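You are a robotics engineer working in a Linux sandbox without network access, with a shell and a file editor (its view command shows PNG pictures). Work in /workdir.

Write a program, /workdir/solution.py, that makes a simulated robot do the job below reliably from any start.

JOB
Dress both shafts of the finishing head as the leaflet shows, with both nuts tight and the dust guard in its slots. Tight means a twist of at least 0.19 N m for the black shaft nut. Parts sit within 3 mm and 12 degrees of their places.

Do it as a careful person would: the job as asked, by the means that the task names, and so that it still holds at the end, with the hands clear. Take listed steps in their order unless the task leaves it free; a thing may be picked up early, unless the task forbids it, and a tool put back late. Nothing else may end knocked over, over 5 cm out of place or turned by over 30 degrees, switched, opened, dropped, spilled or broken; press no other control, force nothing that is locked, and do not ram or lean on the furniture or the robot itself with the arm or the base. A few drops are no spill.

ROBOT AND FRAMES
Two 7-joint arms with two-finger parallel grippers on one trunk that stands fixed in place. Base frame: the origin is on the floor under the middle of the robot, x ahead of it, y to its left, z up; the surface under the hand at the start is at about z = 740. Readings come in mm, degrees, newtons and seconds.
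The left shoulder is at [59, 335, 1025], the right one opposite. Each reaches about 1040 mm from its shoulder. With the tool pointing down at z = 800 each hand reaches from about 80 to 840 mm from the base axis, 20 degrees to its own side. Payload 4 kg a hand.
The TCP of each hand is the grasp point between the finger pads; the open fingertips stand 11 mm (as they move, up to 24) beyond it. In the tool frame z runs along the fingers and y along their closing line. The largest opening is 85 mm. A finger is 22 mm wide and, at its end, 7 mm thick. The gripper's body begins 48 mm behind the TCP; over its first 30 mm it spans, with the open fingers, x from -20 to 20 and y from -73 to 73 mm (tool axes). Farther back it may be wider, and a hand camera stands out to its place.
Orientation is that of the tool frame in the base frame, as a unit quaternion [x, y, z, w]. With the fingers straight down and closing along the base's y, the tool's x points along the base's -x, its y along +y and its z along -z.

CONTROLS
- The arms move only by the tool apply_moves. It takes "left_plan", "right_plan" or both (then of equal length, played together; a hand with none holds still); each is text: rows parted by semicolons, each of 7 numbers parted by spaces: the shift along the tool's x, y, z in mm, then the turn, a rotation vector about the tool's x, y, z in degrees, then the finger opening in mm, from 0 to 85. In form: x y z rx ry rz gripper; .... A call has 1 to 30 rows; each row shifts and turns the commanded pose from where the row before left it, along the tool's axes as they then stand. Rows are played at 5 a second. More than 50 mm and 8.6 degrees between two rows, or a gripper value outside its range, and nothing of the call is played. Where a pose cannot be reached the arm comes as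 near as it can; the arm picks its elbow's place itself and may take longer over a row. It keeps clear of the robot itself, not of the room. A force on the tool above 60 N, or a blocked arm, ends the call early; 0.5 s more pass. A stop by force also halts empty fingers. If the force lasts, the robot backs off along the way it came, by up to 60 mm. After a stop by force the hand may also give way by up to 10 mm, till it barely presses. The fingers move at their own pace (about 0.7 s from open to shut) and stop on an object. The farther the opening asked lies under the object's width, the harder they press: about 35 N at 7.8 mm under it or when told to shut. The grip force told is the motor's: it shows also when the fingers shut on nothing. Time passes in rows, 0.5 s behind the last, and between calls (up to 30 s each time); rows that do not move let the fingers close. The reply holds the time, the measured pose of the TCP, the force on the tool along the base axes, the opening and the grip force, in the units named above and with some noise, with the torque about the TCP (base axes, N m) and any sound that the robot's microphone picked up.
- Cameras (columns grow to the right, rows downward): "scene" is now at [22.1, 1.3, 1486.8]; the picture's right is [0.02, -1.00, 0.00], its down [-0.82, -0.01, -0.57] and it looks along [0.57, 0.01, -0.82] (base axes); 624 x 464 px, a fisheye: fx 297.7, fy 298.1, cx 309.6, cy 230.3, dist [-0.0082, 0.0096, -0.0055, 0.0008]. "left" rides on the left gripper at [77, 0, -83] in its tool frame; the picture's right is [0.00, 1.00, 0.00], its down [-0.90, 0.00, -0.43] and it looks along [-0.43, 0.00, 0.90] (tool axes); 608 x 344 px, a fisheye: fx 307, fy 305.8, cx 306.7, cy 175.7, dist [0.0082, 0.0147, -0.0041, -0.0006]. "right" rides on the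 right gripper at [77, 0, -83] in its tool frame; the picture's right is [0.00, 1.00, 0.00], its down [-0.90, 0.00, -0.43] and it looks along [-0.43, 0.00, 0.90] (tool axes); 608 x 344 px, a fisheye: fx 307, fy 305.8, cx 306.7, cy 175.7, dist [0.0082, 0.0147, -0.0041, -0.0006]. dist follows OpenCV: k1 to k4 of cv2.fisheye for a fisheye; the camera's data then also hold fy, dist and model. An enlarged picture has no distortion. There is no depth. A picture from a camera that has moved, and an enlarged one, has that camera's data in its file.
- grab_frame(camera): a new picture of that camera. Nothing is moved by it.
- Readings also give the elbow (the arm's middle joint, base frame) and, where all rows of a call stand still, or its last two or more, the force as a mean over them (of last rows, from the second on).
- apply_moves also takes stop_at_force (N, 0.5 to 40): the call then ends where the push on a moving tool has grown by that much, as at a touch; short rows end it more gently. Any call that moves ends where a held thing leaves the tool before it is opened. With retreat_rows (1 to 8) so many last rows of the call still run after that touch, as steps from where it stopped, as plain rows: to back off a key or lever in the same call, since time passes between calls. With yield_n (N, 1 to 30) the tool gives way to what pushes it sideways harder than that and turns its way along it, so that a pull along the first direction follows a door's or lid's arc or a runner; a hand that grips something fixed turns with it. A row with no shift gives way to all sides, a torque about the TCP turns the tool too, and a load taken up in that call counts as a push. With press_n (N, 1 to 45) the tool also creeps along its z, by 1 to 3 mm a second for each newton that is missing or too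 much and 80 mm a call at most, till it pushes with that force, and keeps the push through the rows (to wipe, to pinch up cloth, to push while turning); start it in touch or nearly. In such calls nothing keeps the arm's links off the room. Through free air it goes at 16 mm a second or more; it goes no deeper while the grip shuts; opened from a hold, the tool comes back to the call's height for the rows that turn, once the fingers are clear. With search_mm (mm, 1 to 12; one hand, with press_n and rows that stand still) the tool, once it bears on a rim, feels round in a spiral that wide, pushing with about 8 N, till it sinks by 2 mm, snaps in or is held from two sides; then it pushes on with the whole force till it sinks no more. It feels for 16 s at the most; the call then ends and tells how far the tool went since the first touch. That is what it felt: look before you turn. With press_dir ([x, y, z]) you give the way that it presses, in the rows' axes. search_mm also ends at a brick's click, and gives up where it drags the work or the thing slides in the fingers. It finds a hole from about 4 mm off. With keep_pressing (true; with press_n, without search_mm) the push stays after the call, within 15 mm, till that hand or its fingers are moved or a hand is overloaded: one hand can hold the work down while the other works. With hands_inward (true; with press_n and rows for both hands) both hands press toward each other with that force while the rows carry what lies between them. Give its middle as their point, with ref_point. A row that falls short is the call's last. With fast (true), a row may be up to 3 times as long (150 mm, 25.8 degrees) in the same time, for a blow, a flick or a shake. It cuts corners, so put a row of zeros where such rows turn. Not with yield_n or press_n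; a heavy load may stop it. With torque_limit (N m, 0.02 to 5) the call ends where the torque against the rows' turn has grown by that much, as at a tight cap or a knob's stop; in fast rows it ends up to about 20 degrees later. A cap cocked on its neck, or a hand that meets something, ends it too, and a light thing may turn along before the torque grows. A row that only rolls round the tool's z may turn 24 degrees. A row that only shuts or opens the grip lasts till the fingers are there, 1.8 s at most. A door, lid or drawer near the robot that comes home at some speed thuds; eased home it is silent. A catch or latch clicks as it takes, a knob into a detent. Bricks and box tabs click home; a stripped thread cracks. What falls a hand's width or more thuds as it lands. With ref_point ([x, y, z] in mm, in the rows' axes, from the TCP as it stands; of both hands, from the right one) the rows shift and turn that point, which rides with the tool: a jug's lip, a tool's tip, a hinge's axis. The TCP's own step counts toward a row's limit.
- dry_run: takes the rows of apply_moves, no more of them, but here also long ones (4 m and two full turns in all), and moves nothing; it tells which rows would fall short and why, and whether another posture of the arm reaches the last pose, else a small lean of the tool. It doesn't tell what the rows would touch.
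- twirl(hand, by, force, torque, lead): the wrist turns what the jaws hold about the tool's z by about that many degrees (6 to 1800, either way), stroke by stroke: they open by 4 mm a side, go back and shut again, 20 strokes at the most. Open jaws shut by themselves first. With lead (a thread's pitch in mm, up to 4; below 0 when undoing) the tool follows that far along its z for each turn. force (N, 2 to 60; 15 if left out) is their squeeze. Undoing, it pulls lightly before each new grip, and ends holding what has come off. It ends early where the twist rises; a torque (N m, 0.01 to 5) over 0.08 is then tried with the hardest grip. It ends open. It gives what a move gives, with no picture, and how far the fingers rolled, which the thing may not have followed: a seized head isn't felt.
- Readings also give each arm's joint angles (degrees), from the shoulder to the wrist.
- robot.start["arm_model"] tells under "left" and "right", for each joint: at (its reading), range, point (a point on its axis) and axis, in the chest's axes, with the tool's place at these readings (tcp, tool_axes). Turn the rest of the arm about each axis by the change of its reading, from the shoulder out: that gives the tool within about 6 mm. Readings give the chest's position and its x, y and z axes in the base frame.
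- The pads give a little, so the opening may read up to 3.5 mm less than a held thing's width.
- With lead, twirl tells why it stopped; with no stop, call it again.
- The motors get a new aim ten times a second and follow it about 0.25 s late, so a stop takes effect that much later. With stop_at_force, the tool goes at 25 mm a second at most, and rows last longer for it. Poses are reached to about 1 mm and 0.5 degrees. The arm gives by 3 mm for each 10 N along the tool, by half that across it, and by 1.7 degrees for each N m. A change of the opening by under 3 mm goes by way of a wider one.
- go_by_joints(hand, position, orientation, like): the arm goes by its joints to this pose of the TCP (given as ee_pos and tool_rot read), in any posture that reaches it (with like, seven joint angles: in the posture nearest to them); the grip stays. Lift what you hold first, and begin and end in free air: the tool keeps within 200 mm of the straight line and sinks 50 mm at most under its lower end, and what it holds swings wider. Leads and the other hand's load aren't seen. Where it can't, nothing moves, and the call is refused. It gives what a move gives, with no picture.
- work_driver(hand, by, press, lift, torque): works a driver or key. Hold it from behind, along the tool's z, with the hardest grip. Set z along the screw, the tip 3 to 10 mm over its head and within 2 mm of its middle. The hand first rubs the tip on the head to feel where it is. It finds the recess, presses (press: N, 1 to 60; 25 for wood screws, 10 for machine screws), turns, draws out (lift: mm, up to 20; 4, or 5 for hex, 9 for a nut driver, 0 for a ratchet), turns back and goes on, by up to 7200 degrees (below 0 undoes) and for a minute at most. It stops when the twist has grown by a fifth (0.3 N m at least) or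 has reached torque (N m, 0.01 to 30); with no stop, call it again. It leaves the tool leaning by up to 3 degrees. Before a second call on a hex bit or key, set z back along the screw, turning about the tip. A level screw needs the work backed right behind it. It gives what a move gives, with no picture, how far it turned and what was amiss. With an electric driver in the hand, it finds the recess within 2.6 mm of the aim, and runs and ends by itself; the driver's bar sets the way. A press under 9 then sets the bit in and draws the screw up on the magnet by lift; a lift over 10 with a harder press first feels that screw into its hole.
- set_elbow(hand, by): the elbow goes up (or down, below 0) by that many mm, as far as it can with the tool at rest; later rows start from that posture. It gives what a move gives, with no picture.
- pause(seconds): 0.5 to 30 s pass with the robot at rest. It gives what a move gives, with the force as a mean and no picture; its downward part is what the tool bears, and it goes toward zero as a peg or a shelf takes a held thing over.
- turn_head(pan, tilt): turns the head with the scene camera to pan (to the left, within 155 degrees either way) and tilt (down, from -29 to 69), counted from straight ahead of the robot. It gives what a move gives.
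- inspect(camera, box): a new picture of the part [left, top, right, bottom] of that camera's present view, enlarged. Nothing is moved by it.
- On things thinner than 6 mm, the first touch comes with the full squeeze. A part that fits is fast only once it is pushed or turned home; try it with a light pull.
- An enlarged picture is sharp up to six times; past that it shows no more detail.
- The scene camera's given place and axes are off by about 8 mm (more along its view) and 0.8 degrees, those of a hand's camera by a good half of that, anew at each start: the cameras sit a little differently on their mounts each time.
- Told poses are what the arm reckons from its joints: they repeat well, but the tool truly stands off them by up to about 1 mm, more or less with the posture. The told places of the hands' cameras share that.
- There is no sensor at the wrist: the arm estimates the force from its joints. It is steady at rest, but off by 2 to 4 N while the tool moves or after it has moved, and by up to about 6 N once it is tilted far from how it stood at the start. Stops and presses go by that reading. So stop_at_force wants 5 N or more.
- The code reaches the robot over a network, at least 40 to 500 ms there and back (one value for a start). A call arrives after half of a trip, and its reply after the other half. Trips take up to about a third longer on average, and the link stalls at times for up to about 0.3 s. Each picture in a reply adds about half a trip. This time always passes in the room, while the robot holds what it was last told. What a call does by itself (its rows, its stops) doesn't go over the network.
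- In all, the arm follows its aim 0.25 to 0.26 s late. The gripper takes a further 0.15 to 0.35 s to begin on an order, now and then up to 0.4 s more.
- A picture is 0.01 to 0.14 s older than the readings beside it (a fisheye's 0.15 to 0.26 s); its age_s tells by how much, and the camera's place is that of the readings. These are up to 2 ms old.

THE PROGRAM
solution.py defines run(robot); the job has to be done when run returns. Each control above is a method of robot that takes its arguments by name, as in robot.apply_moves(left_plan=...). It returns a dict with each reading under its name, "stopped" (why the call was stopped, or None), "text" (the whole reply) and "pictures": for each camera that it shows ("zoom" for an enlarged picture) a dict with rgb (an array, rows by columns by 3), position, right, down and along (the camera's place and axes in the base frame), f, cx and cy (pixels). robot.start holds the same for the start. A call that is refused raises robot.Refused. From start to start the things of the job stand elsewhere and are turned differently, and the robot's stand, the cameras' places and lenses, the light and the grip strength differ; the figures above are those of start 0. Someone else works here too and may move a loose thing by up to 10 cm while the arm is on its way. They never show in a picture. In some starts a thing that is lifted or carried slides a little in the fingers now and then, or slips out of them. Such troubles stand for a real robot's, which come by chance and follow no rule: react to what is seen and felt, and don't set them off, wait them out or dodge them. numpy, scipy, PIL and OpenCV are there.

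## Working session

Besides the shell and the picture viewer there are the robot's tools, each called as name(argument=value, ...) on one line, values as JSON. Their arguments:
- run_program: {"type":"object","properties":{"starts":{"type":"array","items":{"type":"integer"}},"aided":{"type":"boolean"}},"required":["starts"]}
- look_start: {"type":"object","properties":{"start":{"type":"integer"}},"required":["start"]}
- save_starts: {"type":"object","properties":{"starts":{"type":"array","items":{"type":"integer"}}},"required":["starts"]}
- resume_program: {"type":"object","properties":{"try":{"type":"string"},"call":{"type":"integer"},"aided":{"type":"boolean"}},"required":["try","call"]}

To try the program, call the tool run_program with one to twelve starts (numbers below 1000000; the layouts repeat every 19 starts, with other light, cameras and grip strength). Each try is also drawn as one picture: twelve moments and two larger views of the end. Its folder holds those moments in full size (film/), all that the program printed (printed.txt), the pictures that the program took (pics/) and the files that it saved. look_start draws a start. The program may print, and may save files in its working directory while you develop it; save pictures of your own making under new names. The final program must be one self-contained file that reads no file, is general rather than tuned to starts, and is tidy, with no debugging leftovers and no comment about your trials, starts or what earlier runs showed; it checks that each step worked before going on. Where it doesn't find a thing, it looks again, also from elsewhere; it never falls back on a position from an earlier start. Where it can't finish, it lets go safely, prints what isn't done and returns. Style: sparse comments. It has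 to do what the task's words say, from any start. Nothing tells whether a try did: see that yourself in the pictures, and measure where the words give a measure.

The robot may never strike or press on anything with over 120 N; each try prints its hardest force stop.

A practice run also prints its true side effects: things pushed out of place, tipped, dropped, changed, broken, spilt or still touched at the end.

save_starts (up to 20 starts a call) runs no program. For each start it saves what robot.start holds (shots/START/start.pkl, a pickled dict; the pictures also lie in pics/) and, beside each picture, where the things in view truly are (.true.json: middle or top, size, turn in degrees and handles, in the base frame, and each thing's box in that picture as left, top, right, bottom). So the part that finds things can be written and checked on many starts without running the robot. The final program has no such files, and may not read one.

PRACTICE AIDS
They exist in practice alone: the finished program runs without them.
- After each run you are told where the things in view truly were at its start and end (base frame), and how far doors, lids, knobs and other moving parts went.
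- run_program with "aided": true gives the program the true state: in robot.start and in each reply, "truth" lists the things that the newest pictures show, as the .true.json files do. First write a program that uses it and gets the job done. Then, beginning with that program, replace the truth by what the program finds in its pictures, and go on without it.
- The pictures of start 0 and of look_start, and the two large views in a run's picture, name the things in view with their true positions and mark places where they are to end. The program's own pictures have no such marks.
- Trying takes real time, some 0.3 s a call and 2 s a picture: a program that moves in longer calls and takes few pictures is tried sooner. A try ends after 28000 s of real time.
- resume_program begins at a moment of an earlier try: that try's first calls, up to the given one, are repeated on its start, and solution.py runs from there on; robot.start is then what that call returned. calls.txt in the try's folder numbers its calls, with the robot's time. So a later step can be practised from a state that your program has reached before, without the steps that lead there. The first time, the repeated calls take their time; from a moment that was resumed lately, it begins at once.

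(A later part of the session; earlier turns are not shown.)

```bash
cd /workdir; ls; ls dev src runs; cat dev/build.sh; cat src/a_geom.py src/b_models.py
```

```text
__pycache__
dev
pics
runs
shots
solution.py
src
start0
dev:
base.py
build.sh
gfit.py
handgeo.py
headgeo.py
kin.py
lib.py
mont.py
partgeo.py
t1.py
t2.py
tri.py
x1.py

runs:
002_start1
003_start0
004_start0
005_start3
006_start4
007_start4
008_start3

src:
a_geom.py
b_models.py
c_fit.py
d_arm.py
#!/bin/bash
# build.sh [extra dev files]: concatenates the sources into solution.py
cd /workdir; cat src/[a-z]_*.py "$@" > solution.py; python3 -m py_compile solution.py && wc -l solution.py
"""Dress both shafts of the finishing head, tighten the nuts and fit the dust guard."""
from dataclasses import dataclass, field

import cv2
import numpy as np
from scipy.spatial.transform import Rotation

UP = np.array([0.0, 0.0, 1.0])
SIDES = {'left': 1, 'right': -1}


# ---------------------------------------------------------------- geometry (mm, degrees)

def unit(v):
    return v / np.maximum(np.linalg.norm(v, axis=-1, keepdims=True), 1e-12)


def rot(vector):
    return cv2.Rodrigues(np.radians(np.asarray(vector, float)))[0]


def rotvec(matrix):
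    return Rotation.from_matrix(matrix).as_rotvec(degrees=True)


def wrap(angle, period=360):
    return (angle + period / 2) % period - period / 2


def angle_between(a, b):
    return np.degrees(np.arccos(np.clip(unit(a) @ unit(b), -1, 1)))


def bearing(v):
    return np.degrees(np.arctan2(v[1], v[0]))


def tipping(axis):
    """The least rotation that takes the vertical to this axis."""
    hinge = np.cross(UP, axis)
    if np.linalg.norm(hinge) < 1e-9:
        hinge = np.array([1.0, 0, 0])
    return rot(unit(hinge) * angle_between(UP, axis))


def attitude(heading, lean):
    """Tool axes with the camera toward heading and the fingers leaning that way too."""
    return rot([0, 0, heading]) @ rot([0, -lean, 0]) @ np.diag([1.0, -1, -1])


class Pose:
    def __init__(self, p=(0, 0, 0), axes=None):
        self.p = np.array(p, float)
        self.axes = np.eye(3) if axes is None else axes

    def __matmul__(self, other):
        return Pose(self.out(other.p), self.axes @ other.axes)

    def inv(self):
        return Pose(-self.p @ self.axes, self.axes.T)

    def out(self, points):
        return np.asarray(points, float) @ self.axes.T + self.p

    def into(self, points):
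        return (np.asarray(points, float) - self.p) @ self.axes

    def shifted(self, by):
        return Pose(self.p + by, self.axes)

    def toward(self, other, share):
        turn = rot(share * rotvec(self.axes.T @ other.axes))
        return Pose(self.p + share * (other.p - self.p), self.axes @ turn)

    def gap(self, other):
        return np.linalg.norm(self.p - other.p), np.linalg.norm(rotvec(self.axes.T @ other.axes))

    @property
    def z(self):
        return self.axes[:, 2]


def circle(radius, z, count, x=0.0, y=0.0):
    """Edge samples: rows of point and tangent."""
    a = (np.arange(count) + 0.3) * 2 * np.pi / count
    c, s = np.cos(a), np.sin(a)
    return np.c_[x + radius * c, y + radius * s, z + 0 * a, -s, c, 0 * a]


def segment(a, b, count):
    a, b = np.array(a, float), np.array(b, float)
    share = 0.08 + 0.84 * (np.arange(count) + 0.5) / count
    return np.c_[a + share[:, None] * (b - a), np.tile(unit(b - a), (count, 1))]


def rectangle(x, y, z, half_x, half_y, count):
    corners = [(x + i * half_x, y + j * half_y, z) for i, j in ((1, 1), (-1, 1), (-1, -1), (1, -1))]
    return np.vstack([segment(corners[k - 1], corners[k], count) for k in range(4)])


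def grid(xs, ys, zs):
    return np.stack(np.meshgrid(xs, ys, zs), -1).reshape(-1, 3).astype(float)


def box_distance(points, low, high):
    d = np.maximum(np.asarray(low) - points, points - np.asarray(high))
    return np.linalg.norm(np.maximum(d, 0), axis=-1) + np.minimum(d.max(-1), 0)


def cylinder_distance(points, radius, low, high):
    a = np.hypot(points[..., 0], points[..., 1]) - radius
    b = np.maximum(low - points[..., 2], points[..., 2] - high)
    return np.hypot(np.maximum(a, 0), np.maximum(b, 0)) + np.minimum(np.maximum(a, b), 0)


# ---------------------------------------------------------------- shapes of the kit

RAY_STEPS = np.array([0.7, 1.5, 3, 5, 8, 12, 17, 23, 30, 40])


@dataclass(eq=False)
class Kind:
    """A part turned about its z axis; its origin is the middle of its underside."""
    name: str
    colour: str
    profile: list                   # (radius, z) up the outside
    bore: float = 0                 # radius of a round hole; 0 for the square one
    marks: list = field(default_factory=list)
    rough: float = 0                # unevenness of the rim
    hub: bool = False               # gripped by a raised hub
    reversible: bool = True

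    def __post_init__(self):
        self.radii, self.levels = np.array(self.profile, float).T
        self.radius, self.height = self.radii.max(), self.levels[-1]
        self.grip_radius = self.radii[-1] if self.hub else self.radius
        self.grip_floor = self.levels[-2] if self.hub else 0.0
        self.middle = np.array([0, 0, self.height / 2])
        rings = [(r, z, self.rough if r > self.radius - 4 else 0) for r, z in self.profile]
        rings += [(r, z, 0) for r, z in self.marks]
        if self.bore:
            rings += [(self.bore + 0.8, z, 0) for z in (0, self.height)]
            rings += [(self.bore, z, 0) for z in (0.8, self.height - 0.8)]
        edges = [(circle(r, z, 24 if r < 12 else 40), rough) for r, z, rough in rings]
        self.edges = np.vstack([np.c_[e, np.full(len(e), rough)] for e, rough in edges])
        square = np.vstack([rectangle(0, 0, z, 6.5, 6.5, 10) for z in (0, self.height)])
        self.square = np.c_[square, np.zeros(len(square))]

    def solid(self, points):
        r, z = np.hypot(points[..., 0], points[..., 1]), points[..., 2]
        if self.bore:
            wall = r > self.bore + 0.9 * (abs(z - self.height / 2) > self.height / 2 - 0.8) + 0.1
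        else:
            wall = abs(points[..., :2]).max(-1) > 6.6
        outer = np.interp(z, self.levels + 1e-3 * np.arange(len(self.levels)), self.radii)
        return wall & (r < outer - 0.1) & (z > 0.1) & (z < self.height - 0.1)

    def outline(self, eye, square=True):
        """Edge samples seen from eye: point, tangent, unevenness."""
        edges = [self.edges]
        if square and not self.bore:
            edges.append(self.square)
        reach = np.hypot(*eye[:2])
        if reach > 2 * self.radius:
            low, high = self.levels[self.radii == self.radius][[0, -1]]
            for sign in (1, -1):
                turn = rot([0, 0, bearing(eye) + sign * np.degrees(np.arccos(self.radius / reach))])
                side = segment(turn @ [self.radius, 0, low], turn @ [self.radius, 0, high], 5)
                edges.append(np.c_[side, np.full(5, self.rough)])
        edges = np.vstack(edges)
        rays = edges[:, None, :3] + RAY_STEPS[:, None] * unit(eye - edges[:, :3])[:, None]
        return edges[~self.solid(rays).any(1)]

    def distance(self, points):
        if not self.hub:
            return cylinder_distance(points, self.radius, 0, self.height)
        return np.minimum(cylinder_distance(points, self.radius, 0, self.grip_floor),
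                          cylinder_distance(points, self.grip_radius, 0, self.height))


def puck(radius, height, chamfer):
    return [(radius - chamfer, 0), (radius, chamfer), (radius, height - chamfer), (radius - chamfer, height)]


def wheel(name, colour, radius, thickness, marks=(), rough=0.0):
    profile = puck(radius, thickness, 3) + [(16, thickness), (16, thickness + 12)]
    return Kind(name, colour, profile, marks=[(16, 0), *marks], rough=rough, hub=True, reversible=False)


FLANGE = Kind('steel flange', 'steel', puck(24, 9, 0.9), bore=9.1)
SPACER = Kind('orange spacer', 'orange', puck(16, 12, 0.8), bore=9)
RED = Kind('red scouring drum', 'red', puck(29, 32, 1), marks=[(16, 0), (16, 32)])
BLUE = Kind('blue scouring drum', 'blue', puck(29, 32, 1), marks=[(16, 0), (16, 32)])
BRASS = Kind('brass edge burnisher', 'brass', puck(27, 18, 1), marks=[(16, 0), (16, 18)])
BRISTLE = wheel('black bristle wheel', 'dark', 51, 20, [(30, 0), (30, 20.8)], 1.0)
MOP = wheel('white cloth mop', 'cream', 47, 18, [(r, z) for r in (24, 32, 40) for z in (0, 18)], 1.0)
FELT = wheel('green felt wheel', 'green', 40, 16)
NUT = Kind('black shaft nut', 'dark', [(12, 0), (12, 4), (17.6, 4), (17.6, 15.2), (17, 16)], bore=5.2,
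           rough=0.4, reversible=False)

# The leaflet's steps 2 to 9: what goes on the left (scour) and the right (polish) shaft.
STEPS = [(FLANGE, FLANGE), (RED, BRISTLE), (SPACER, SPACER), (BLUE, MOP),
         (SPACER, SPACER), (BRASS, FELT), (FLANGE, FLANGE), (NUT, NUT)]
KIT = [kind for step in STEPS for kind in step]

# The head's frame: on the board midway between the shafts, x toward the guard.
SHAFT_Y, COLLAR_Z = 68, 40
SQUARE_TOP = {'left': 160, 'right': 168}
STUD = 21.3
SLOT_X, SLOT_Y, SLOT_Z = 59, 50, 28
BOARD_THICKNESS = 14


def head_outline(eye):
    edges, blockers = [], []
    for side, sign in SIDES.items():
        y, top = sign * SHAFT_Y, SQUARE_TOP[side]
        edges += [circle(20, COLLAR_Z, 40, y=y), circle(4, top + STUD, 20, y=y),
                  rectangle(0, y, top, 6, 6, 4),
                  rectangle(SLOT_X, sign * SLOT_Y, SLOT_Z, 6.6, 12.1, 5),
                  rectangle(SLOT_X, sign * SLOT_Y, SLOT_Z, 2.4, 8.2, 5)]
        edges += [segment((i, y + j, COLLAR_Z), (i, y + j, top), 10) for i in (-6, 6) for j in (-6, 6)]
        blockers += [((-5.8, y - 5.8, 0), (5.8, y + 5.8, top - 0.1)),
                     ((-4.5, y - 4.5, 0), (4.5, y + 4.5, top + STUD - 1))]
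    edges = np.vstack(edges)
    rays = edges[:, None, :3] + np.arange(2, 170, 4)[:, None] * unit(eye - edges[:, :3])[:, None]
    hidden = np.any([(box_distance(rays, *box) < 0).any(1) for box in blockers], axis=0)
    return np.c_[edges, np.zeros(len(edges))][~hidden]


# ---------------------------------------------------------------- shape of the hand

PAD_HALF = 11


def finger_tip(opening):
    """How far the fingertips stand beyond the TCP."""
    return np.sqrt(57.5 ** 2 - (opening / 2 - 5.5) ** 2) - 33


def finger_corners(opening, sign):
    tip = finger_tip(opening)
    pad = grid([-12, 12], sign * (opening / 2 + np.array([-0.5, 8])), [tip + 1, tip - 38])
    link = grid([-14, 14], sign * (opening / 2 + np.array([0, 30])), [tip - 38, tip - 50])
    return np.vstack([pad, link])


def box_points(xs, ys, zs, spacing):
    """Rows of point and radius over the faces of a box."""
    points = grid(*[np.linspace(a, b, 2 + int(abs(b - a) / spacing - 1e-6)) for a, b in (xs, ys, zs)])
    faces = ((points == points.min(0)) | (points == points.max(0))).any(1)
    return np.c_[points[faces], np.zeros(faces.sum())]


def finger_points(opening):
    tip, y = finger_tip(opening), opening / 2
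    one = np.vstack([box_points((-PAD_HALF, PAD_HALF), (y, y + 7.5), (tip - 7, tip), 7.5),
                     box_points((-PAD_HALF, PAD_HALF), (y, y + 13), (tip - 38, tip - 8), 10)])
    return np.vstack([one, one * [1, -1, 1, 1]])


def body_points(opening):
    tip, y = finger_tip(opening), opening / 2
    knuckles = np.array([(0, y + 14, tip - 48, 16), (0, y / 2 + 37, -52, 15), (0, y / 2 + 20, -50, 20),
                         (0, y / 4 + 48, -76, 15)])
    palm = box_points((-20, 20), (-36, 36), (-100, -49), 11)
    camera = box_points((-12, 12), (-12, 12), (-12, 12), 9)
    camera[:, :3] = Pose([82, 0, -94], rot([0, -25, 0])).out(camera[:, :3])
    rest = [(0, 0, -z, 40) for z in range(130, 250, 28)] + [(0, 0, -270, 50), (0, 0, -310, 55)]
    rest += [(36 * np.cos(a), 36 * np.sin(a), -103, 3) for a in np.arange(14) * np.pi / 7]
    rest += [(-40, 0, -94, 19), (-40, 0, -108, 19), (45, 0, -116, 7), (58, 0, -109, 7)]
    rest += [(56, side, -148, 19) for side in (-30, 0, 30)]
    return np.vstack([knuckles, knuckles * [1, -1, 1, 1], palm, camera, rest])


def load_points(kind, held):
    rims = [circle(kind.radius, z, 16)[:, :3] for z in (0, kind.grip_floor or kind.height)]
    points = held.out(np.vstack(rims + [circle(kind.radius / 2, 0, 12)[:, :3]]))
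    return np.c_[points, np.zeros(len(points))]
```

```bash
cd /workdir; cat src/c_fit.py src/d_arm.py
```

```text
# ---------------------------------------------------------------- fitting shapes to pictures

class View:
    """A picture with its camera, placed in frame. mount is the error of the camera's told pose."""

    def __init__(self, picture, frame, mount=None, lens=None, opening=None):
        self.picture, self.rgb = picture, picture['rgb']
        axes = np.column_stack([picture['right'], picture['down'], picture['along']])
        self.told = frame.inv() @ Pose(picture['position'], Rotation.from_matrix(axes).as_matrix())
        self.mount = Pose() if mount is None else mount
        self.tool = self.told @ lens.inv() if lens else None
        self.f = picture['f']
        self.tone = cv2.GaussianBlur(np.log(self.rgb.astype(np.float32) + 30), (0, 0), 0.9)
        self.open = np.zeros(self.rgb.shape[:2], np.uint8)
        self.open[3:-3, 3:-3] = 1
        if opening is not None:
            for sign in (1, -1):
                corners = self.project(self.tool.out(finger_corners(opening, sign)))
                cv2.fillConvexPoly(self.open, cv2.convexHull(corners.astype(np.int32)), 0)

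    @property
    def camera(self):
        return self.told @ self.mount

    def project(self, points):
        return project(self.picture, self.camera.into(points))

    def shows(self, pixels):
        at = np.clip(np.round(pixels).astype(int), 0, np.array(self.open.shape[::-1]) - 1)
        return self.open[at[..., 1], at[..., 0]] > 0

    def scale(self, point):
        return self.f / self.camera.into(point)[2]

    def sample(self, image, pixels):
        at = pixels.astype(np.float32)
        return cv2.remap(image, at[..., 0], at[..., 1], cv2.INTER_LINEAR, borderMode=cv2.BORDER_REPLICATE)

    def trace(self, outline, pose):
        """The samples of an outline that are in sight: points, pixels, normals, unevenness."""
        edges = outline(pose.into(self.camera.p))
        points = pose.out(edges[:, :3])
        pixels = self.project(points)
        along = unit(self.project(points + 0.01 * edges[:, 3:6] @ pose.axes.T) - pixels)
        keep = self.shows(pixels)
        return points[keep], pixels[keep], np.c_[along[:, 1], -along[:, 0]][keep], edges[keep, 6]

    def nearest_edges(self, pixels, normals, spread):
        """Offset along each normal to the likeliest edge, and that edge's strength (0 to 1)."""
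        steps = np.arange(-np.ceil(2 * spread.max()) - 2, np.ceil(2 * spread.max()) + 2.1, 0.5)
        line = pixels[:, None] + steps[None, :, None] * normals[:, None]
        aside = 1.5 * normals[:, None, ::-1] * [1, -1]
        tone = sum(self.sample(self.tone, line + k * aside) for k in (-1, 0, 1)) / 3
        slope = np.linalg.norm(tone[:, 2:] - tone[:, :-2], axis=2)
        before, here, after = slope[:, :-2], slope[:, 1:-1], slope[:, 2:]
        strength = np.where((here > before) & (here >= after), here ** 2 / (here ** 2 + 0.05 ** 2), 0)
        steps = steps[2:-2]
        best = np.arange(len(pixels)), (strength * np.exp(-0.5 * (steps / spread[:, None]) ** 2)).argmax(1)
        bend = np.minimum(before[best] - 2 * here[best] + after[best], -1e-9)
        return steps[best[1]] + np.clip(0.25 * (before[best] - after[best]) / bend, -0.5, 0.5), strength[best]

    def responses(self, shrink):
        """Edge strength across eight directions in a shrunken picture."""
        small = cv2.resize(self.tone, None, fx=shrink, fy=shrink, interpolation=cv2.INTER_AREA)
        small = cv2.GaussianBlur(small, (0, 0), 0.6)
        gx, gy = cv2.Sobel(small, -1, 1, 0) / 8, cv2.Sobel(small, -1, 0, 1) / 8
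        slopes = [np.linalg.norm(gx * np.cos(a) + gy * np.sin(a), axis=2) for a in np.arange(8) * np.pi / 8]
        maps = [np.maximum(slopes[k] - 1.3 * slopes[k - 4], 0) for k in range(8)]
        return [cv2.GaussianBlur(m / (m + 0.05), (0, 0), 0.8).astype(np.float32) for m in maps]


def project(picture, local):
    x, y, z = np.moveaxis(local, -1, 0)
    if 'dist' not in picture:
        gain = 1 / np.maximum(z, 1e-3)
    else:
        r = np.maximum(np.hypot(x, y), 1e-9)
        t = np.arctan2(r, z)
        gain = t * np.polyval([*picture['dist'][::-1], 1], t * t) / r
    return np.stack([picture['cx'] + picture['f'] * x * gain,
                     picture['cy'] + picture.get('fy', picture['f']) * y * gain], -1)


def match(view, outline, poses, radius, density=2.0):
    """Slide each pose's outline up to radius mm across the picture; best (score, pose) first."""
    shrink = min(1.0, density / view.scale(poses[0].p))
    reach = int(radius * view.scale(poses[0].p) * shrink) + 1
    maps = [np.pad(m, reach) for m in view.responses(shrink)]
    found = []
    for pose in poses:
        points, pixels, normals, _ = view.trace(outline, pose)
        if len(pixels) < 20:
            continue
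        bins = np.round(np.arctan2(normals[:, 1], normals[:, 0]) * 8 / np.pi).astype(int) % 8
        total = np.zeros((2 * reach + 1,) * 2, np.float32)
        for (u, v), k in zip(np.round((pixels + 0.5) * shrink - 0.5).astype(int), bins):
            patch = maps[k][v:v + 2 * reach + 1, u:u + 2 * reach + 1]
            if patch.shape == total.shape:
                total += patch
        v, u = np.unravel_index(total.argmax(), total.shape)
        middle, camera = points.mean(0), view.camera
        ray = middle - camera.p + camera.axes[:, :2] @ [u - reach, v - reach] / shrink / view.scale(middle)
        moved = camera.p + ray * (middle[2] - camera.p[2]) / ray[2] - middle
        found.append((total[v, u] / len(pixels), pose.shifted(moved)))
    return sorted(found, key=lambda item: -item[0])


def refine(views, outline, pose, spreads, slack=(5, 5, 5, 20, 20, 20), mount_slack=None):
    """Pull a pose (and the camera's mount) onto the pictures' edges, searching spreads mm far.

    slack is how far the pose may stray, in mm and degrees along the base axes."""
    size = 6 if mount_slack is None else 12
    prior = 1 / np.r_[slack, () if mount_slack is None else mount_slack] ** 2
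    moved = np.zeros(size)
    for spread in spreads:
        rows, offsets, widths, strengths = [], [], [], []
        for view in views:
            points, pixels, normals, rough = view.trace(outline, pose)
            if len(points) == 0:
                continue
            camera = view.camera
            local, scale = camera.into(points), view.scale(points.mean(0))
            width = np.maximum(np.hypot(spread, rough) * scale, 1.0)
            offset, strength = view.nearest_edges(pixels, normals, width)
            pull = np.c_[normals, -(normals * local[:, :2]).sum(1) / local[:, 2]] * view.f / local[:, 2:]
            world = pull @ camera.axes.T
            rows.append(np.c_[world, np.radians(np.cross(points - pose.p, world)),
                              -pull, -np.radians(np.cross(local, pull))][:, :size])
            offsets.append(offset), widths.append(width), strengths.append(strength)
        if not rows:
            break
        rows, offsets, widths, strengths = map(np.concatenate, (rows, offsets, widths, strengths))
        step = np.zeros(size)
        for _ in range(4):
            miss = (offsets - rows @ step) / widths
            weight = strengths / widths ** 2 / (1 + 2 * miss ** 2) ** 2
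            step = np.linalg.solve((rows.T * weight) @ rows + np.diag(prior),
                                   (rows.T * weight) @ offsets - prior * moved)
        moved += step
        pose = Pose(pose.p + step[:3], rot(step[3:6]) @ pose.axes)
        if mount_slack is not None:
            mount = views[0].mount @ Pose(step[6:9], rot(step[9:]))
            for view in views:
                view.mount = mount
    return pose


def support(view, outline, pose):
    """The share of an outline that the picture bears out."""
    points, pixels, normals, rough = view.trace(outline, pose)
    if len(points) < 20:
        return 0.0
    width = np.maximum(np.hypot(0.25, rough) * view.scale(points.mean(0)), 1.0)
    offset, strength = view.nearest_edges(pixels, normals, width)
    return float(np.mean(strength * np.exp(-0.5 * (offset / width) ** 2)))


COARSE = (1.5, 1.2, 0.9, 0.7, 0.5, 0.4)
FINE = (0.5, 0.4, 0.3, 0.25, 0.2)


def settle(views, kind, pose, slack=(5, 5, 5, 20, 20, 20)):
    """Refine a part's pose, including the turn of its square hole."""
    pose = refine(views, lambda eye: kind.outline(eye, square=False), pose, COARSE, slack)
    if not kind.bore:
        face = kind.square[40:] if pose.into(views[-1].camera.p)[2] > 0 else kind.square[:40]
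        turns = [pose @ Pose(axes=rot([0, 0, a])) for a in range(-45, 45, 3)]
        pose = max(turns, key=lambda p: sum(support(view, lambda eye: face, p) for view in views))
    pose = refine(views, kind.outline, pose, FINE, slack)
    return min(support(view, kind.outline, pose) for view in views), pose


def locate(view, kind, middle, radius, axes):
    """Find a part within radius of middle, its axis near one of axes; returns (support, pose)."""
    guesses = [Pose(middle, tipping(axis)) @ Pose(-kind.middle) for axis in axes]
    found = match(view, lambda eye: kind.outline(eye, square=False), guesses, radius)
    fits = [settle([view], kind, pose, (8, 8, 8, 20, 20, 20)) for _, pose in found[:6]]
    return max(fits, key=lambda item: item[0], default=(0.0, None))


def cone(tilts):
    """Directions at these angles from the vertical, about 15 degrees apart."""
    return [rot([0, 0, a]) @ rot([0, tilt, 0]) @ UP for tilt in tilts
            for a in np.linspace(0, 360, max(1, round(22 * np.sin(np.radians(tilt)))), endpoint=False)]


# ---------------------------------------------------------------- the robot

class Trouble(Exception):
    """A step did not work out."""


class Link:
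    """The robot and its newest readings."""

    def __init__(self, robot):
        self.robot, self.readings = robot, dict(robot.start)

    def __call__(self, control, **arguments):
        try:
            reply = getattr(self.robot, control)(**arguments)
        except self.robot.Refused as refusal:
            raise Trouble(f'{control} was refused: {refusal}') from refusal
        if 'left_ee_pos' in reply:
            self.readings = reply
        return reply


class Chain:
    """An arm's kinematics in the base frame; it takes the least joint motion, as the robot does."""

    def __init__(self, start, side):
        model = start['arm_model'][side]
        chest = Pose(start['chest position'], np.array(start['chest axes']).T)
        self.zero, self.limits = np.array(model['at']), np.array(model['range'])
        self.points, self.axes = chest.out(model['point']), unit(np.array(model['axis']) @ chest.axes.T)
        self.tool = chest @ Pose(model['tcp'], Rotation.from_matrix(np.array(model['tool_axes']).T).as_matrix())
        self.shoulder = self.points[1]

    def forward(self, joints):
        turn, shift, points, axes = np.eye(3), np.zeros(3), [], []
        for point, axis, angle in zip(self.points, self.axes, joints - self.zero):
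            points.append(turn @ point + shift), axes.append(turn @ axis)
            turn = turn @ rot(axis * angle)
            shift = points[-1] - turn @ point
        return Pose(shift, turn) @ self.tool, np.array(points), np.array(axes)

    def step(self, joints, target):
        for _ in range(8):
            tool, points, axes = self.forward(joints)
            error = np.r_[(target.p - tool.p) / 1000, cv2.Rodrigues(target.axes @ tool.axes.T)[0][:, 0]]
            if abs(error).max() < 1e-3:
                return joints
            jacobian = np.vstack([np.cross(axes, tool.p - points).T / 1000, axes.T])
            change = np.degrees(jacobian.T @ np.linalg.solve(jacobian @ jacobian.T + 1e-5 * np.eye(6), error))
            joints = joints + change * min(1, 15 / abs(change).max())
        return None

    def slack(self, joints):
        """Degrees left to the nearest joint end or to a straight elbow."""
        return np.minimum(np.minimum(joints - self.limits[:, 0], self.limits[:, 1] - joints).min(), joints[3] - 14)

    def follow(self, joints, poses):
        """The joints after passing through poses, or None where the arm cannot."""
        floor = min(4, self.slack(joints) - 1)
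        for pose in poses:
            joints = self.step(joints, pose)
            if joints is None or self.slack(joints) < floor:
                return None
        return joints

    def posture(self, target):
        """Joints for a tool pose with the elbow up, or None."""
        wrist = target.out([0, 0, -310]) - self.shoulder
        if not 280 < np.linalg.norm(wrist) < 725:
            return None
        swing = self.axes[0, 2] * bearing(wrist)
        joints = np.array([swing, 30, 0, 80, 0, 50, 0], float)
        start = self.forward(joints)[0]
        for share in np.linspace(0.125, 1, 8):
            joints = self.step(joints, start.toward(target, share))
            if joints is None:
                return None
        return joints if self.slack(joints) > 6 else None


def between(start, waypoints, shift, turn):
    """Poses along straight legs, at most shift mm and turn degrees apart."""
    poses = []
    for end in waypoints:
        far, wide = start.gap(end)
        count = int(np.ceil(max(far / shift, wide / turn, 1e-6)))
        poses += [start.toward(end, (k + 1) / count) for k in range(count)]
        start = end
    return poses


def plan_text(start, poses, opening):
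    rows = []
    for pose in poses:
        step = start.inv() @ pose
        rows.append(' '.join(f'{value:.3f}' for value in (*step.p, *rotvec(step.axes), opening)))
        start = pose
    return ';'.join(rows)


class Eye:
    """A camera; frame is where it finds the finishing head in the base frame."""

    def __init__(self, link, name):
        self.link, self.name = link, name
        self.frame, self.mount, self.lens = Pose(), Pose(), None
        self.wide = link.robot.start['pictures'][name]

    def view(self, picture):
        return View(picture, self.frame, self.mount)

    def camera(self):
        return self.view(self.wide).camera

    def look(self, points):
        """An enlarged picture that holds these points."""
        pixels = project(self.wide, self.camera().into(points))
        size = np.array(self.wide['rgb'].shape[1::-1])
        low = np.clip(pixels.min(0), 0, size - 40)
        high = np.clip(pixels.max(0), low + 40, size)
        reply = self.link('inspect', camera=self.name, box=[int(v) for v in (*low, *high)])
        return self.view(reply['pictures']['zoom'])

    def look_at(self, point, radius):
        return self.look(point + radius * np.vstack([self.camera().axes.T[:2], -self.camera().axes.T[:2]]))


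class Arm(Eye):
    """An arm with its hand camera. Its poses are in the finishing head's frame."""

    def __init__(self, link, side):
        super().__init__(link, side)
        self.sign, self.chain = SIDES[side], Chain(link.robot.start, side)
        self.lens = self.pose.inv() @ View(self.wide, self.frame).told
        self.opening = 85.0

    def reading(self, name):
        return self.link.readings[f'{self.name}_{name}']

    @property
    def pose(self):
        return self.frame.inv() @ Pose(self.reading('ee_pos'), Rotation.from_quat(self.reading('tool_rot')).as_matrix())

    @property
    def joints(self):
        return np.array(self.reading('joint angles'))

    def view(self, picture):
        return View(picture, self.frame, self.mount, self.lens, self.reading('width'))

    def camera(self):
        return self.pose @ self.lens @ self.mount

    def outward(self, point):
        """The heading from the shoulder to a point."""
        return bearing(point - self.frame.into(self.chain.shoulder))

    def posture(self, pose):
        return self.chain.posture(self.frame @ pose)

    def follow(self, joints, start, waypoints):
        return self.chain.follow(joints, [self.frame @ pose for pose in between(start, waypoints, 60, 12)])

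    def play(self, poses, **options):
        start = self.pose
        for k in range(0, len(poses), 30):
            plan = plan_text(start, poses[k:k + 30], self.opening)
            reply = self.link('apply_moves', **{f'{self.name}_plan': plan}, **options)
            if reply['stopped']:
                break
            start = poses[k:k + 30][-1]
        return reply

    def glide(self, *waypoints, speed=1.0):
        """Move along straight legs, easing in and out of each."""
        start, poses = self.pose, []
        for end in waypoints:
            far, wide = start.gap(end)
            length = max(far / 48, wide / 8.3) / speed
            count = int(np.ceil(length)) + (2 if length > 1 else 1)
            pace = np.minimum(np.minimum(np.arange(count) + 0.5, count - np.arange(count) - 0.5) / 2, 1)
            poses += [start.toward(end, share) for share in np.cumsum(pace) / pace.sum()]
            start = end
        return self.play(poses)

    def grip(self, opening):
        self.opening = float(np.clip(opening, 0, 85))
        return self.play([self.pose])
```

```bash
cd /workdir; cat dev/x1.py dev/lib.py dev/mont.py
```

```text
import pickle
from PIL import Image
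np.set_printoptions(precision=2,suppress=True,linewidth=160)
def brief(a,r,t=''):
    print(t,'t',r['time_s'],'p',a.pose.p,'F',r[a.name+'_ft_force'],'w',r[a.name+'_width'],r[a.name+'_grip_force'],'stop',r['stopped'],[l for l in r['text'].split('\n') if not any(l.startswith(k) for k in('left_','right_','chest','head pan','time_s','left joints','right joints'))])
def err(a,t):
    p=a.pose; return np.r_[p.p-t.p,rotvec(p.axes@t.axes.T)]
def keep(v,n): pickle.dump((v.picture,v.told.p,v.told.axes,v.mount.p,v.mount.axes),open(n+'.pkl','wb'))
def run(robot):
    link=Link(robot); a=Arm(link,'left')
    g=[t for t in robot.start['truth'] if 'guard' in t['name']][0]['centre']
    a.frame=Pose([g[0]-107,g[1],754])
    s=a.pose
    sg=1 if a.joints[6]>0 else -1
    brief(a,a.glide(Pose([-100,250,300],attitude(90*sg,0)),Pose([-100,200,280],attitude(-20,30))))
    print(a.joints)
    t=Pose([-100,200,280],attitude(-20,30))
    print(err(a,t))
    for i in range(2): link('pause',seconds=0.5); print('pause',err(a,t))
    for i in range(2): a.play([a.pose]); print('zero',err(a,t))
    for i in range(3): a.play([t]); print('corr',err(a,t))
    r=link('set_elbow',hand='left',by=150); brief(a,r); print(a.joints,err(a,t),r['left_elbow'])
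    vs=[]
    for hd,lean,off in((-20,40,(0,0,330)),(-75,40,(0,40,320)),(-110,15,(-10,60,350)),(35,40,(0,40,320)),(-20,55,(-130,60,290))):
        R=attitude(hd,lean); t=Pose(np.array(off)-R@a.lens.p,R); print(a.posture(t))
        r=a.glide(t); e=err(a,t); link('pause',seconds=0.5); print(e,err(a,t),a.joints)
        vs.append(a.look(grid([-25,70],[-95,95],[30]).tolist()+grid([-12,12],[-80,80],[190]).tolist())); keep(vs[-1],'c%d'%len(vs))
    f=match(vs[0],head_outline,[Pose(axes=rot([0,0,x])) for x in(-2,0,2)],30,1.0)
    head=refine(vs,head_outline,f[0][1],(6,6,5,5,4,4,3,3,2,2,1.5,1,.7,.5,.4,.3),(20,20,10,.01,.01,5),(8,8,8,.6,.6,.6))
    print(head.p,rotvec(head.axes),vs[0].mount.p,rotvec(vs[0].mount.axes),[round(support(v,head_outline,head),2) for v in vs])
    a.frame=a.frame@head; a.mount=vs[0].mount
    for name,kind,idx,seat in(('steel flange',FLANGE,2,40),('red scouring drum',RED,0,49)):
        c=a.frame.into([t['centre'] for t in robot.start['truth'] if t['name']==name][idx])
        w=2*kind.grip_radius; a.opening=w+14
        def grasp(part,hd,lean=40):
            R=attitude(hd,lean); zc=max(kind.grip_floor+0.8,kind.height-22)
            return part@Pose(np.array([0,0,zc])-R@[-11,0,finger_tip(w)],R)
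        part=Pose(c-kind.middle); hd=-60 if kind is FLANGE else -30
        t=grasp(part,hd)
        a.glide(Pose([t.p[0],t.p[1],260],t.axes),t.shifted(60*UP)); link('pause',seconds=0.5)
        v=a.look_at(c,50); s,part=locate(v,kind,c,15,cone([0,15])); print(s,part.p,c,rotvec(part.axes)); keep(v,'p%d'%seat)
        t=grasp(Pose([part.p[0],part.p[1],0]),hd)
        a.glide(t.shifted(25*UP)); print(err(a,t))
        r=a.play(between(a.pose,[t],5,5),stop_at_force=8); brief(a,r,'down'); print(err(a,t))
        brief(a,a.grip(w-10),'grip'); print(err(a,t))
        held=a.pose.inv()@part
        brief(a,a.glide(t.shifted(50*UP)),'lift')
        tip=SQUARE_TOP['left']+STUD
        def over(z,held):
            opts=[Pose([0,68,z],rot([0,0,k]))@held.inv() for k in(0,90,180,270)]
            return min(opts,key=lambda o:abs(wrap(bearing(o.axes[:,0])+25)))
        h=over(tip+12,held)
        brief(a,a.glide(Pose([a.pose.p[0],a.pose.p[1],h.p[2]],a.pose.axes),h),'hover'); link('pause',seconds=0.5)
        v=a.look_at(a.pose.out(held.out(kind.middle)),kind.radius+8); keep(v,'h%d'%seat)
        s,part=settle([v],kind,v.tool@held); h2=v.tool.inv()@part; print('in hand',s,h2.p-held.p,rotvec(h2.axes@held.axes.T)); held=h2
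        h=over(tip+4,held); a.glide(h); print(err(a,h)); a.play([h]); print(err(a,h))
        z=tip+4
        low=tip-122 if kind is FLANGE else max(seat+0.5,tip-130)
        for z in(tip-10,tip-20,tip-30,tip-60,low):
            t=over(z,held); r=a.play(between(a.pose,[t],5,5),stop_at_force=12); brief(a,r,'in %d'%z); print(err(a,t))
            if r['stopped']: break
        brief(a,a.grip(w+12),'release')
        brief(a,a.glide(h.shifted(10*UP),h.shifted(10*UP-60*unit(h.axes[:,0]*[1,1,0]))),'out'); link('pause',seconds=0.5)
        v=a.look_at(np.array([0,68,seat+10]),50); keep(v,'v%d'%seat)
        s,part=settle([v],kind,Pose([0,68,seat])); print('seat',s,part.p,rotvec(part.axes))
import glob,pickle,time,sys
from PIL import Image
for _f in sorted(glob.glob('/workdir/src/[a-z]_*.py')): exec(compile(open(_f).read(),_f,'exec'))
np.set_printoptions(precision=2,suppress=True,linewidth=160)
def overlay(v,outline,pose,col=(255,0,255),im=None):
    im=v.rgb.copy() if im is None else im
    for u in v.trace(outline,pose)[1]: cv2.circle(im,tuple(np.round(u*8).astype(int)),9,col,-1,cv2.LINE_AA,3)
    return im
def sheet(ims,cols,size,out='/tmp/a.png'):
    ims=[cv2.resize(i,(size,int(size*i.shape[0]/i.shape[1])),interpolation=cv2.INTER_AREA) for i in ims]
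    h=max(i.shape[0] for i in ims); c=np.zeros((h*((len(ims)+cols-1)//cols),cols*size,3),np.uint8)
    for k,i in enumerate(ims): c[k//cols*h:k//cols*h+i.shape[0],k%cols*size:(k%cols+1)*size]=i
    Image.fromarray(c).save(out)
def label(im,t):
    cv2.putText(im,t,(5,28),0,0.9,(0,0,0),4); cv2.putText(im,t,(5,28),0,0.9,(255,255,0),2); return im
import sys
from PIL import Image
out,cols,size=sys.argv[1],int(sys.argv[2]),int(sys.argv[3]); fs=sys.argv[4:]
ims=[Image.open(f).convert('RGB') for f in fs]
ims=[im.resize((size,int(size*im.height/im.width)),Image.LANCZOS) for im in ims]
h=max(i.height for i in ims)
c=Image.new('RGB',(cols*size,h*((len(ims)+cols-1)//cols)))
for i,im in enumerate(ims): c.paste(im,((i%cols)*size,(i//cols)*h))
c.save(out)
```

```bash
cd /workdir; sed -i 's/attitude(90\*sg,0)/attitude(-90*sg,0)/' dev/x1.py; dev/build.sh dev/x1.py
```

```text
722 solution.py
```

run_program(starts=[3], aided=true)

```text
start 3: the program ran to its end; ended at 88 s after 62 calls; force stops 0; side effects: none; picture: runs/009_start3/film.png
truly, at the start (base frame, mm): steel flange middle [339.0, 34.0, 753.0], turned 121.0 degrees; red scouring drum middle [527.0, 301.0, 770.0], turned 55.0 degrees; orange spacer middle [417.0, 151.0, 760.0], turned 71.0 degrees; blue scouring drum middle [336.0, 296.0, 764.0], turned -49.0 degrees; orange spacer middle [512.0, -295.0, 760.0], turned 21.0 degrees; brass edge burnisher middle [509.0, 206.0, 763.0], turned -97.0 degrees; steel flange middle [339.0, 111.0, 753.0], turned -156.0 degrees; steel flange middle [503.0, 138.0, 758.0], turned -178.0 degrees; black bristle wheel middle [606.0, -326.0, 770.0], turned 1.0 degrees; orange spacer middle [460.0, -384.0, 760.0], turned 109.0 degrees; white cloth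 mop middle [350.0, -379.0, 768.0], turned -10.0 degrees; orange spacer middle [517.0, -418.0, 746.0], turned 110.0 degrees; green felt wheel middle [419.0, -249.0, 768.0], turned 136.0 degrees; steel flange middle [427.0, 256.0, 758.0], turned -121.0 degrees; yellow dust guard middle [622.0, -30.0, 806.0], turned -90.0 degrees; black shaft nut middle [332.0, 209.0, 748.0], turned 49.0 degrees
truly, at the end (base frame, mm): steel flange middle [339.0, 34.0, 753.0], turned 121.0 degrees; red scouring drum middle [593.0, 45.0, 791.0], turned 73.0 degrees; orange spacer middle [417.0, 151.0, 760.0], turned 71.0 degrees; blue scouring drum middle [336.0, 296.0, 764.0], turned -49.0 degrees; orange spacer middle [512.0, -295.0, 760.0], turned 21.0 degrees; brass edge burnisher middle [509.0, 206.0, 763.0], turned -97.0 degrees; steel flange middle [339.0, 111.0, 753.0], turned -156.0 degrees; steel flange middle [503.0, 140.0, 758.0], turned -169.0 degrees; black bristle wheel middle [606.0, -326.0, 770.0], turned 1.0 degrees; orange spacer middle [460.0, -384.0, 760.0], turned 109.0 degrees; white cloth mop middle [350.0, -379.0, 768.0], turned -10.0 degrees; orange spacer middle [517.0, -418.0, 746.0], turned 110.0 degrees; green felt wheel middle [419.0, -249.0, 768.0], turned 136.0 degrees; steel flange middle [427.0, 256.0, 758.0], turned -121.0 degrees; yellow dust guard middle [627.0, -30.0, 806.0], turned -90.0 degrees; black shaft nut middle [332.0, 209.0, 748.0], turned 49.0 degrees
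t hand): the held thing left the tool; the commanded pose is now the measured one ['stopped in row 8 (left hand): the held thing left the tool; the commanded pose is now the measured one']
in hand 0.3462647527767344 [-1.95  1.02  0.61] [ 5.16 -0.96  4.13]
[-0.59 -0.32  0.11  0.3   0.07 -0.14]
[ 0.42  0.78  0.21 -0.3  -0.31 -0.21]
in 171 t 52.2 p [  1.31  73.09 200.76] F [0.3, 1.2, 0.0] w 38.4 0.1 stop None []
[ 0.11 -1.22 -0.39  0.21  0.06  0.13]
in 161 t 53.2 p [  0.82  74.99 191.16] F [2.4, 1.5, -0.4] w 38.4 0.1 stop None []
[-0.39  0.68  0.01 -0.23  0.31  0.19]
in 151 t 54.4 p [  1.32  74.49 181.46] F [1.4, 1.7, -0.9] w 38.4 0.1 stop None []
[ 0.11  0.18  0.31  0.03 -0.31  0.  ]
in 121 t 56.4 p [  1.22  73.69 150.56] F [0.0, 0.0, 0.1] w 38.4 0.1 stop None []
[ 0.01 -0.62 -0.59  0.35  0.1   0.13]
in 59 t 59.5 p [ 0.72 75.09 89.46] F [1.3, 1.2, -1.1] w 38.4 0.0 stop None []
[-0.49  0.78  0.31 -0.28 -0.19 -0.14]
release t 60.7 p [ 0.62 75.09 89.26] F [2.3, 0.8, -2.0] w 60.5 0.1 stop None []
out t 63.1 p [-31.94 122.89 226.16] F [0.7, 1.4, -1.2] w 60.5 0.1 stop None []
seat 0.1363229682758948 [ 1.53 66.32 35.73] [ 2.74  1.51 -0.04]
0.8438398782855654 [ 12.47 331.28  -0.04] [ 11.69 330.86  16.06] [ -0.02   0.14 -34.83]
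[-0.52  0.54 24.57 -0.22  0.27  0.13]
down t 71.8 p [  9.7  333.16  31.76] F [-0.2, 0.9, -1.1] w 72.5 0.1 stop None []
[ 0.77 -0.17 -0.23  0.2  -0.26 -0.06]
grip t 73.0 p [  9.8  333.26  31.86] F [0.4, 0.3, -0.3] w 57.5 25.1 stop None []
[ 0.87 -0.07 -0.13  0.2  -0.26 -0.06]
lift t 74.4 p [  8.3  333.07  82.26] F [0.8, 1.7, -0.8] w 57.5 25.5 stop None []
hover t 79.2 p [ -2.    68.9  225.16] F [-0.7, 1.7, -0.5] w 57.5 25.8 stop None []
in hand 0.769919724343045 [-2.21 -0.28 -0.23] [-2.18  0.1   1.98]
[-0.64 -0.24 -0.28 -0.06  0.03 -0.05]
[ 0.56 -0.14  0.12 -0.06  0.03 -0.05]
in 171 t 83.8 p [ -0.9   68.   212.86] F [-0.4, 1.3, -0.3] w 57.5 25.9 stop stopped in row 3 (left hand): the force on the tool changed by as much as was asked; the commanded pose now lies on the row's line, as far along as the tool got ["stopped in row 3 (left hand): the force on the tool changed by as much as was asked; the commanded pose now lies on the row's line, as far along as the tool got"]
[ 0.56  0.36  8.42 -0.21 -0.46  0.12]
release t 85.0 p [ -0.8   68.   212.86] F [-0.1, 0.4, -0.3] w 70.3 0.1 stop None ['heard: thud']
out t 86.7 p [-61.42  60.38 228.96] F [0.4, 1.3, -0.2] w 70.3 0.1 stop None []
seat 0.14420567159211906 [-1.6  67.11 47.47] [-1.27  7.17  7.13]
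```

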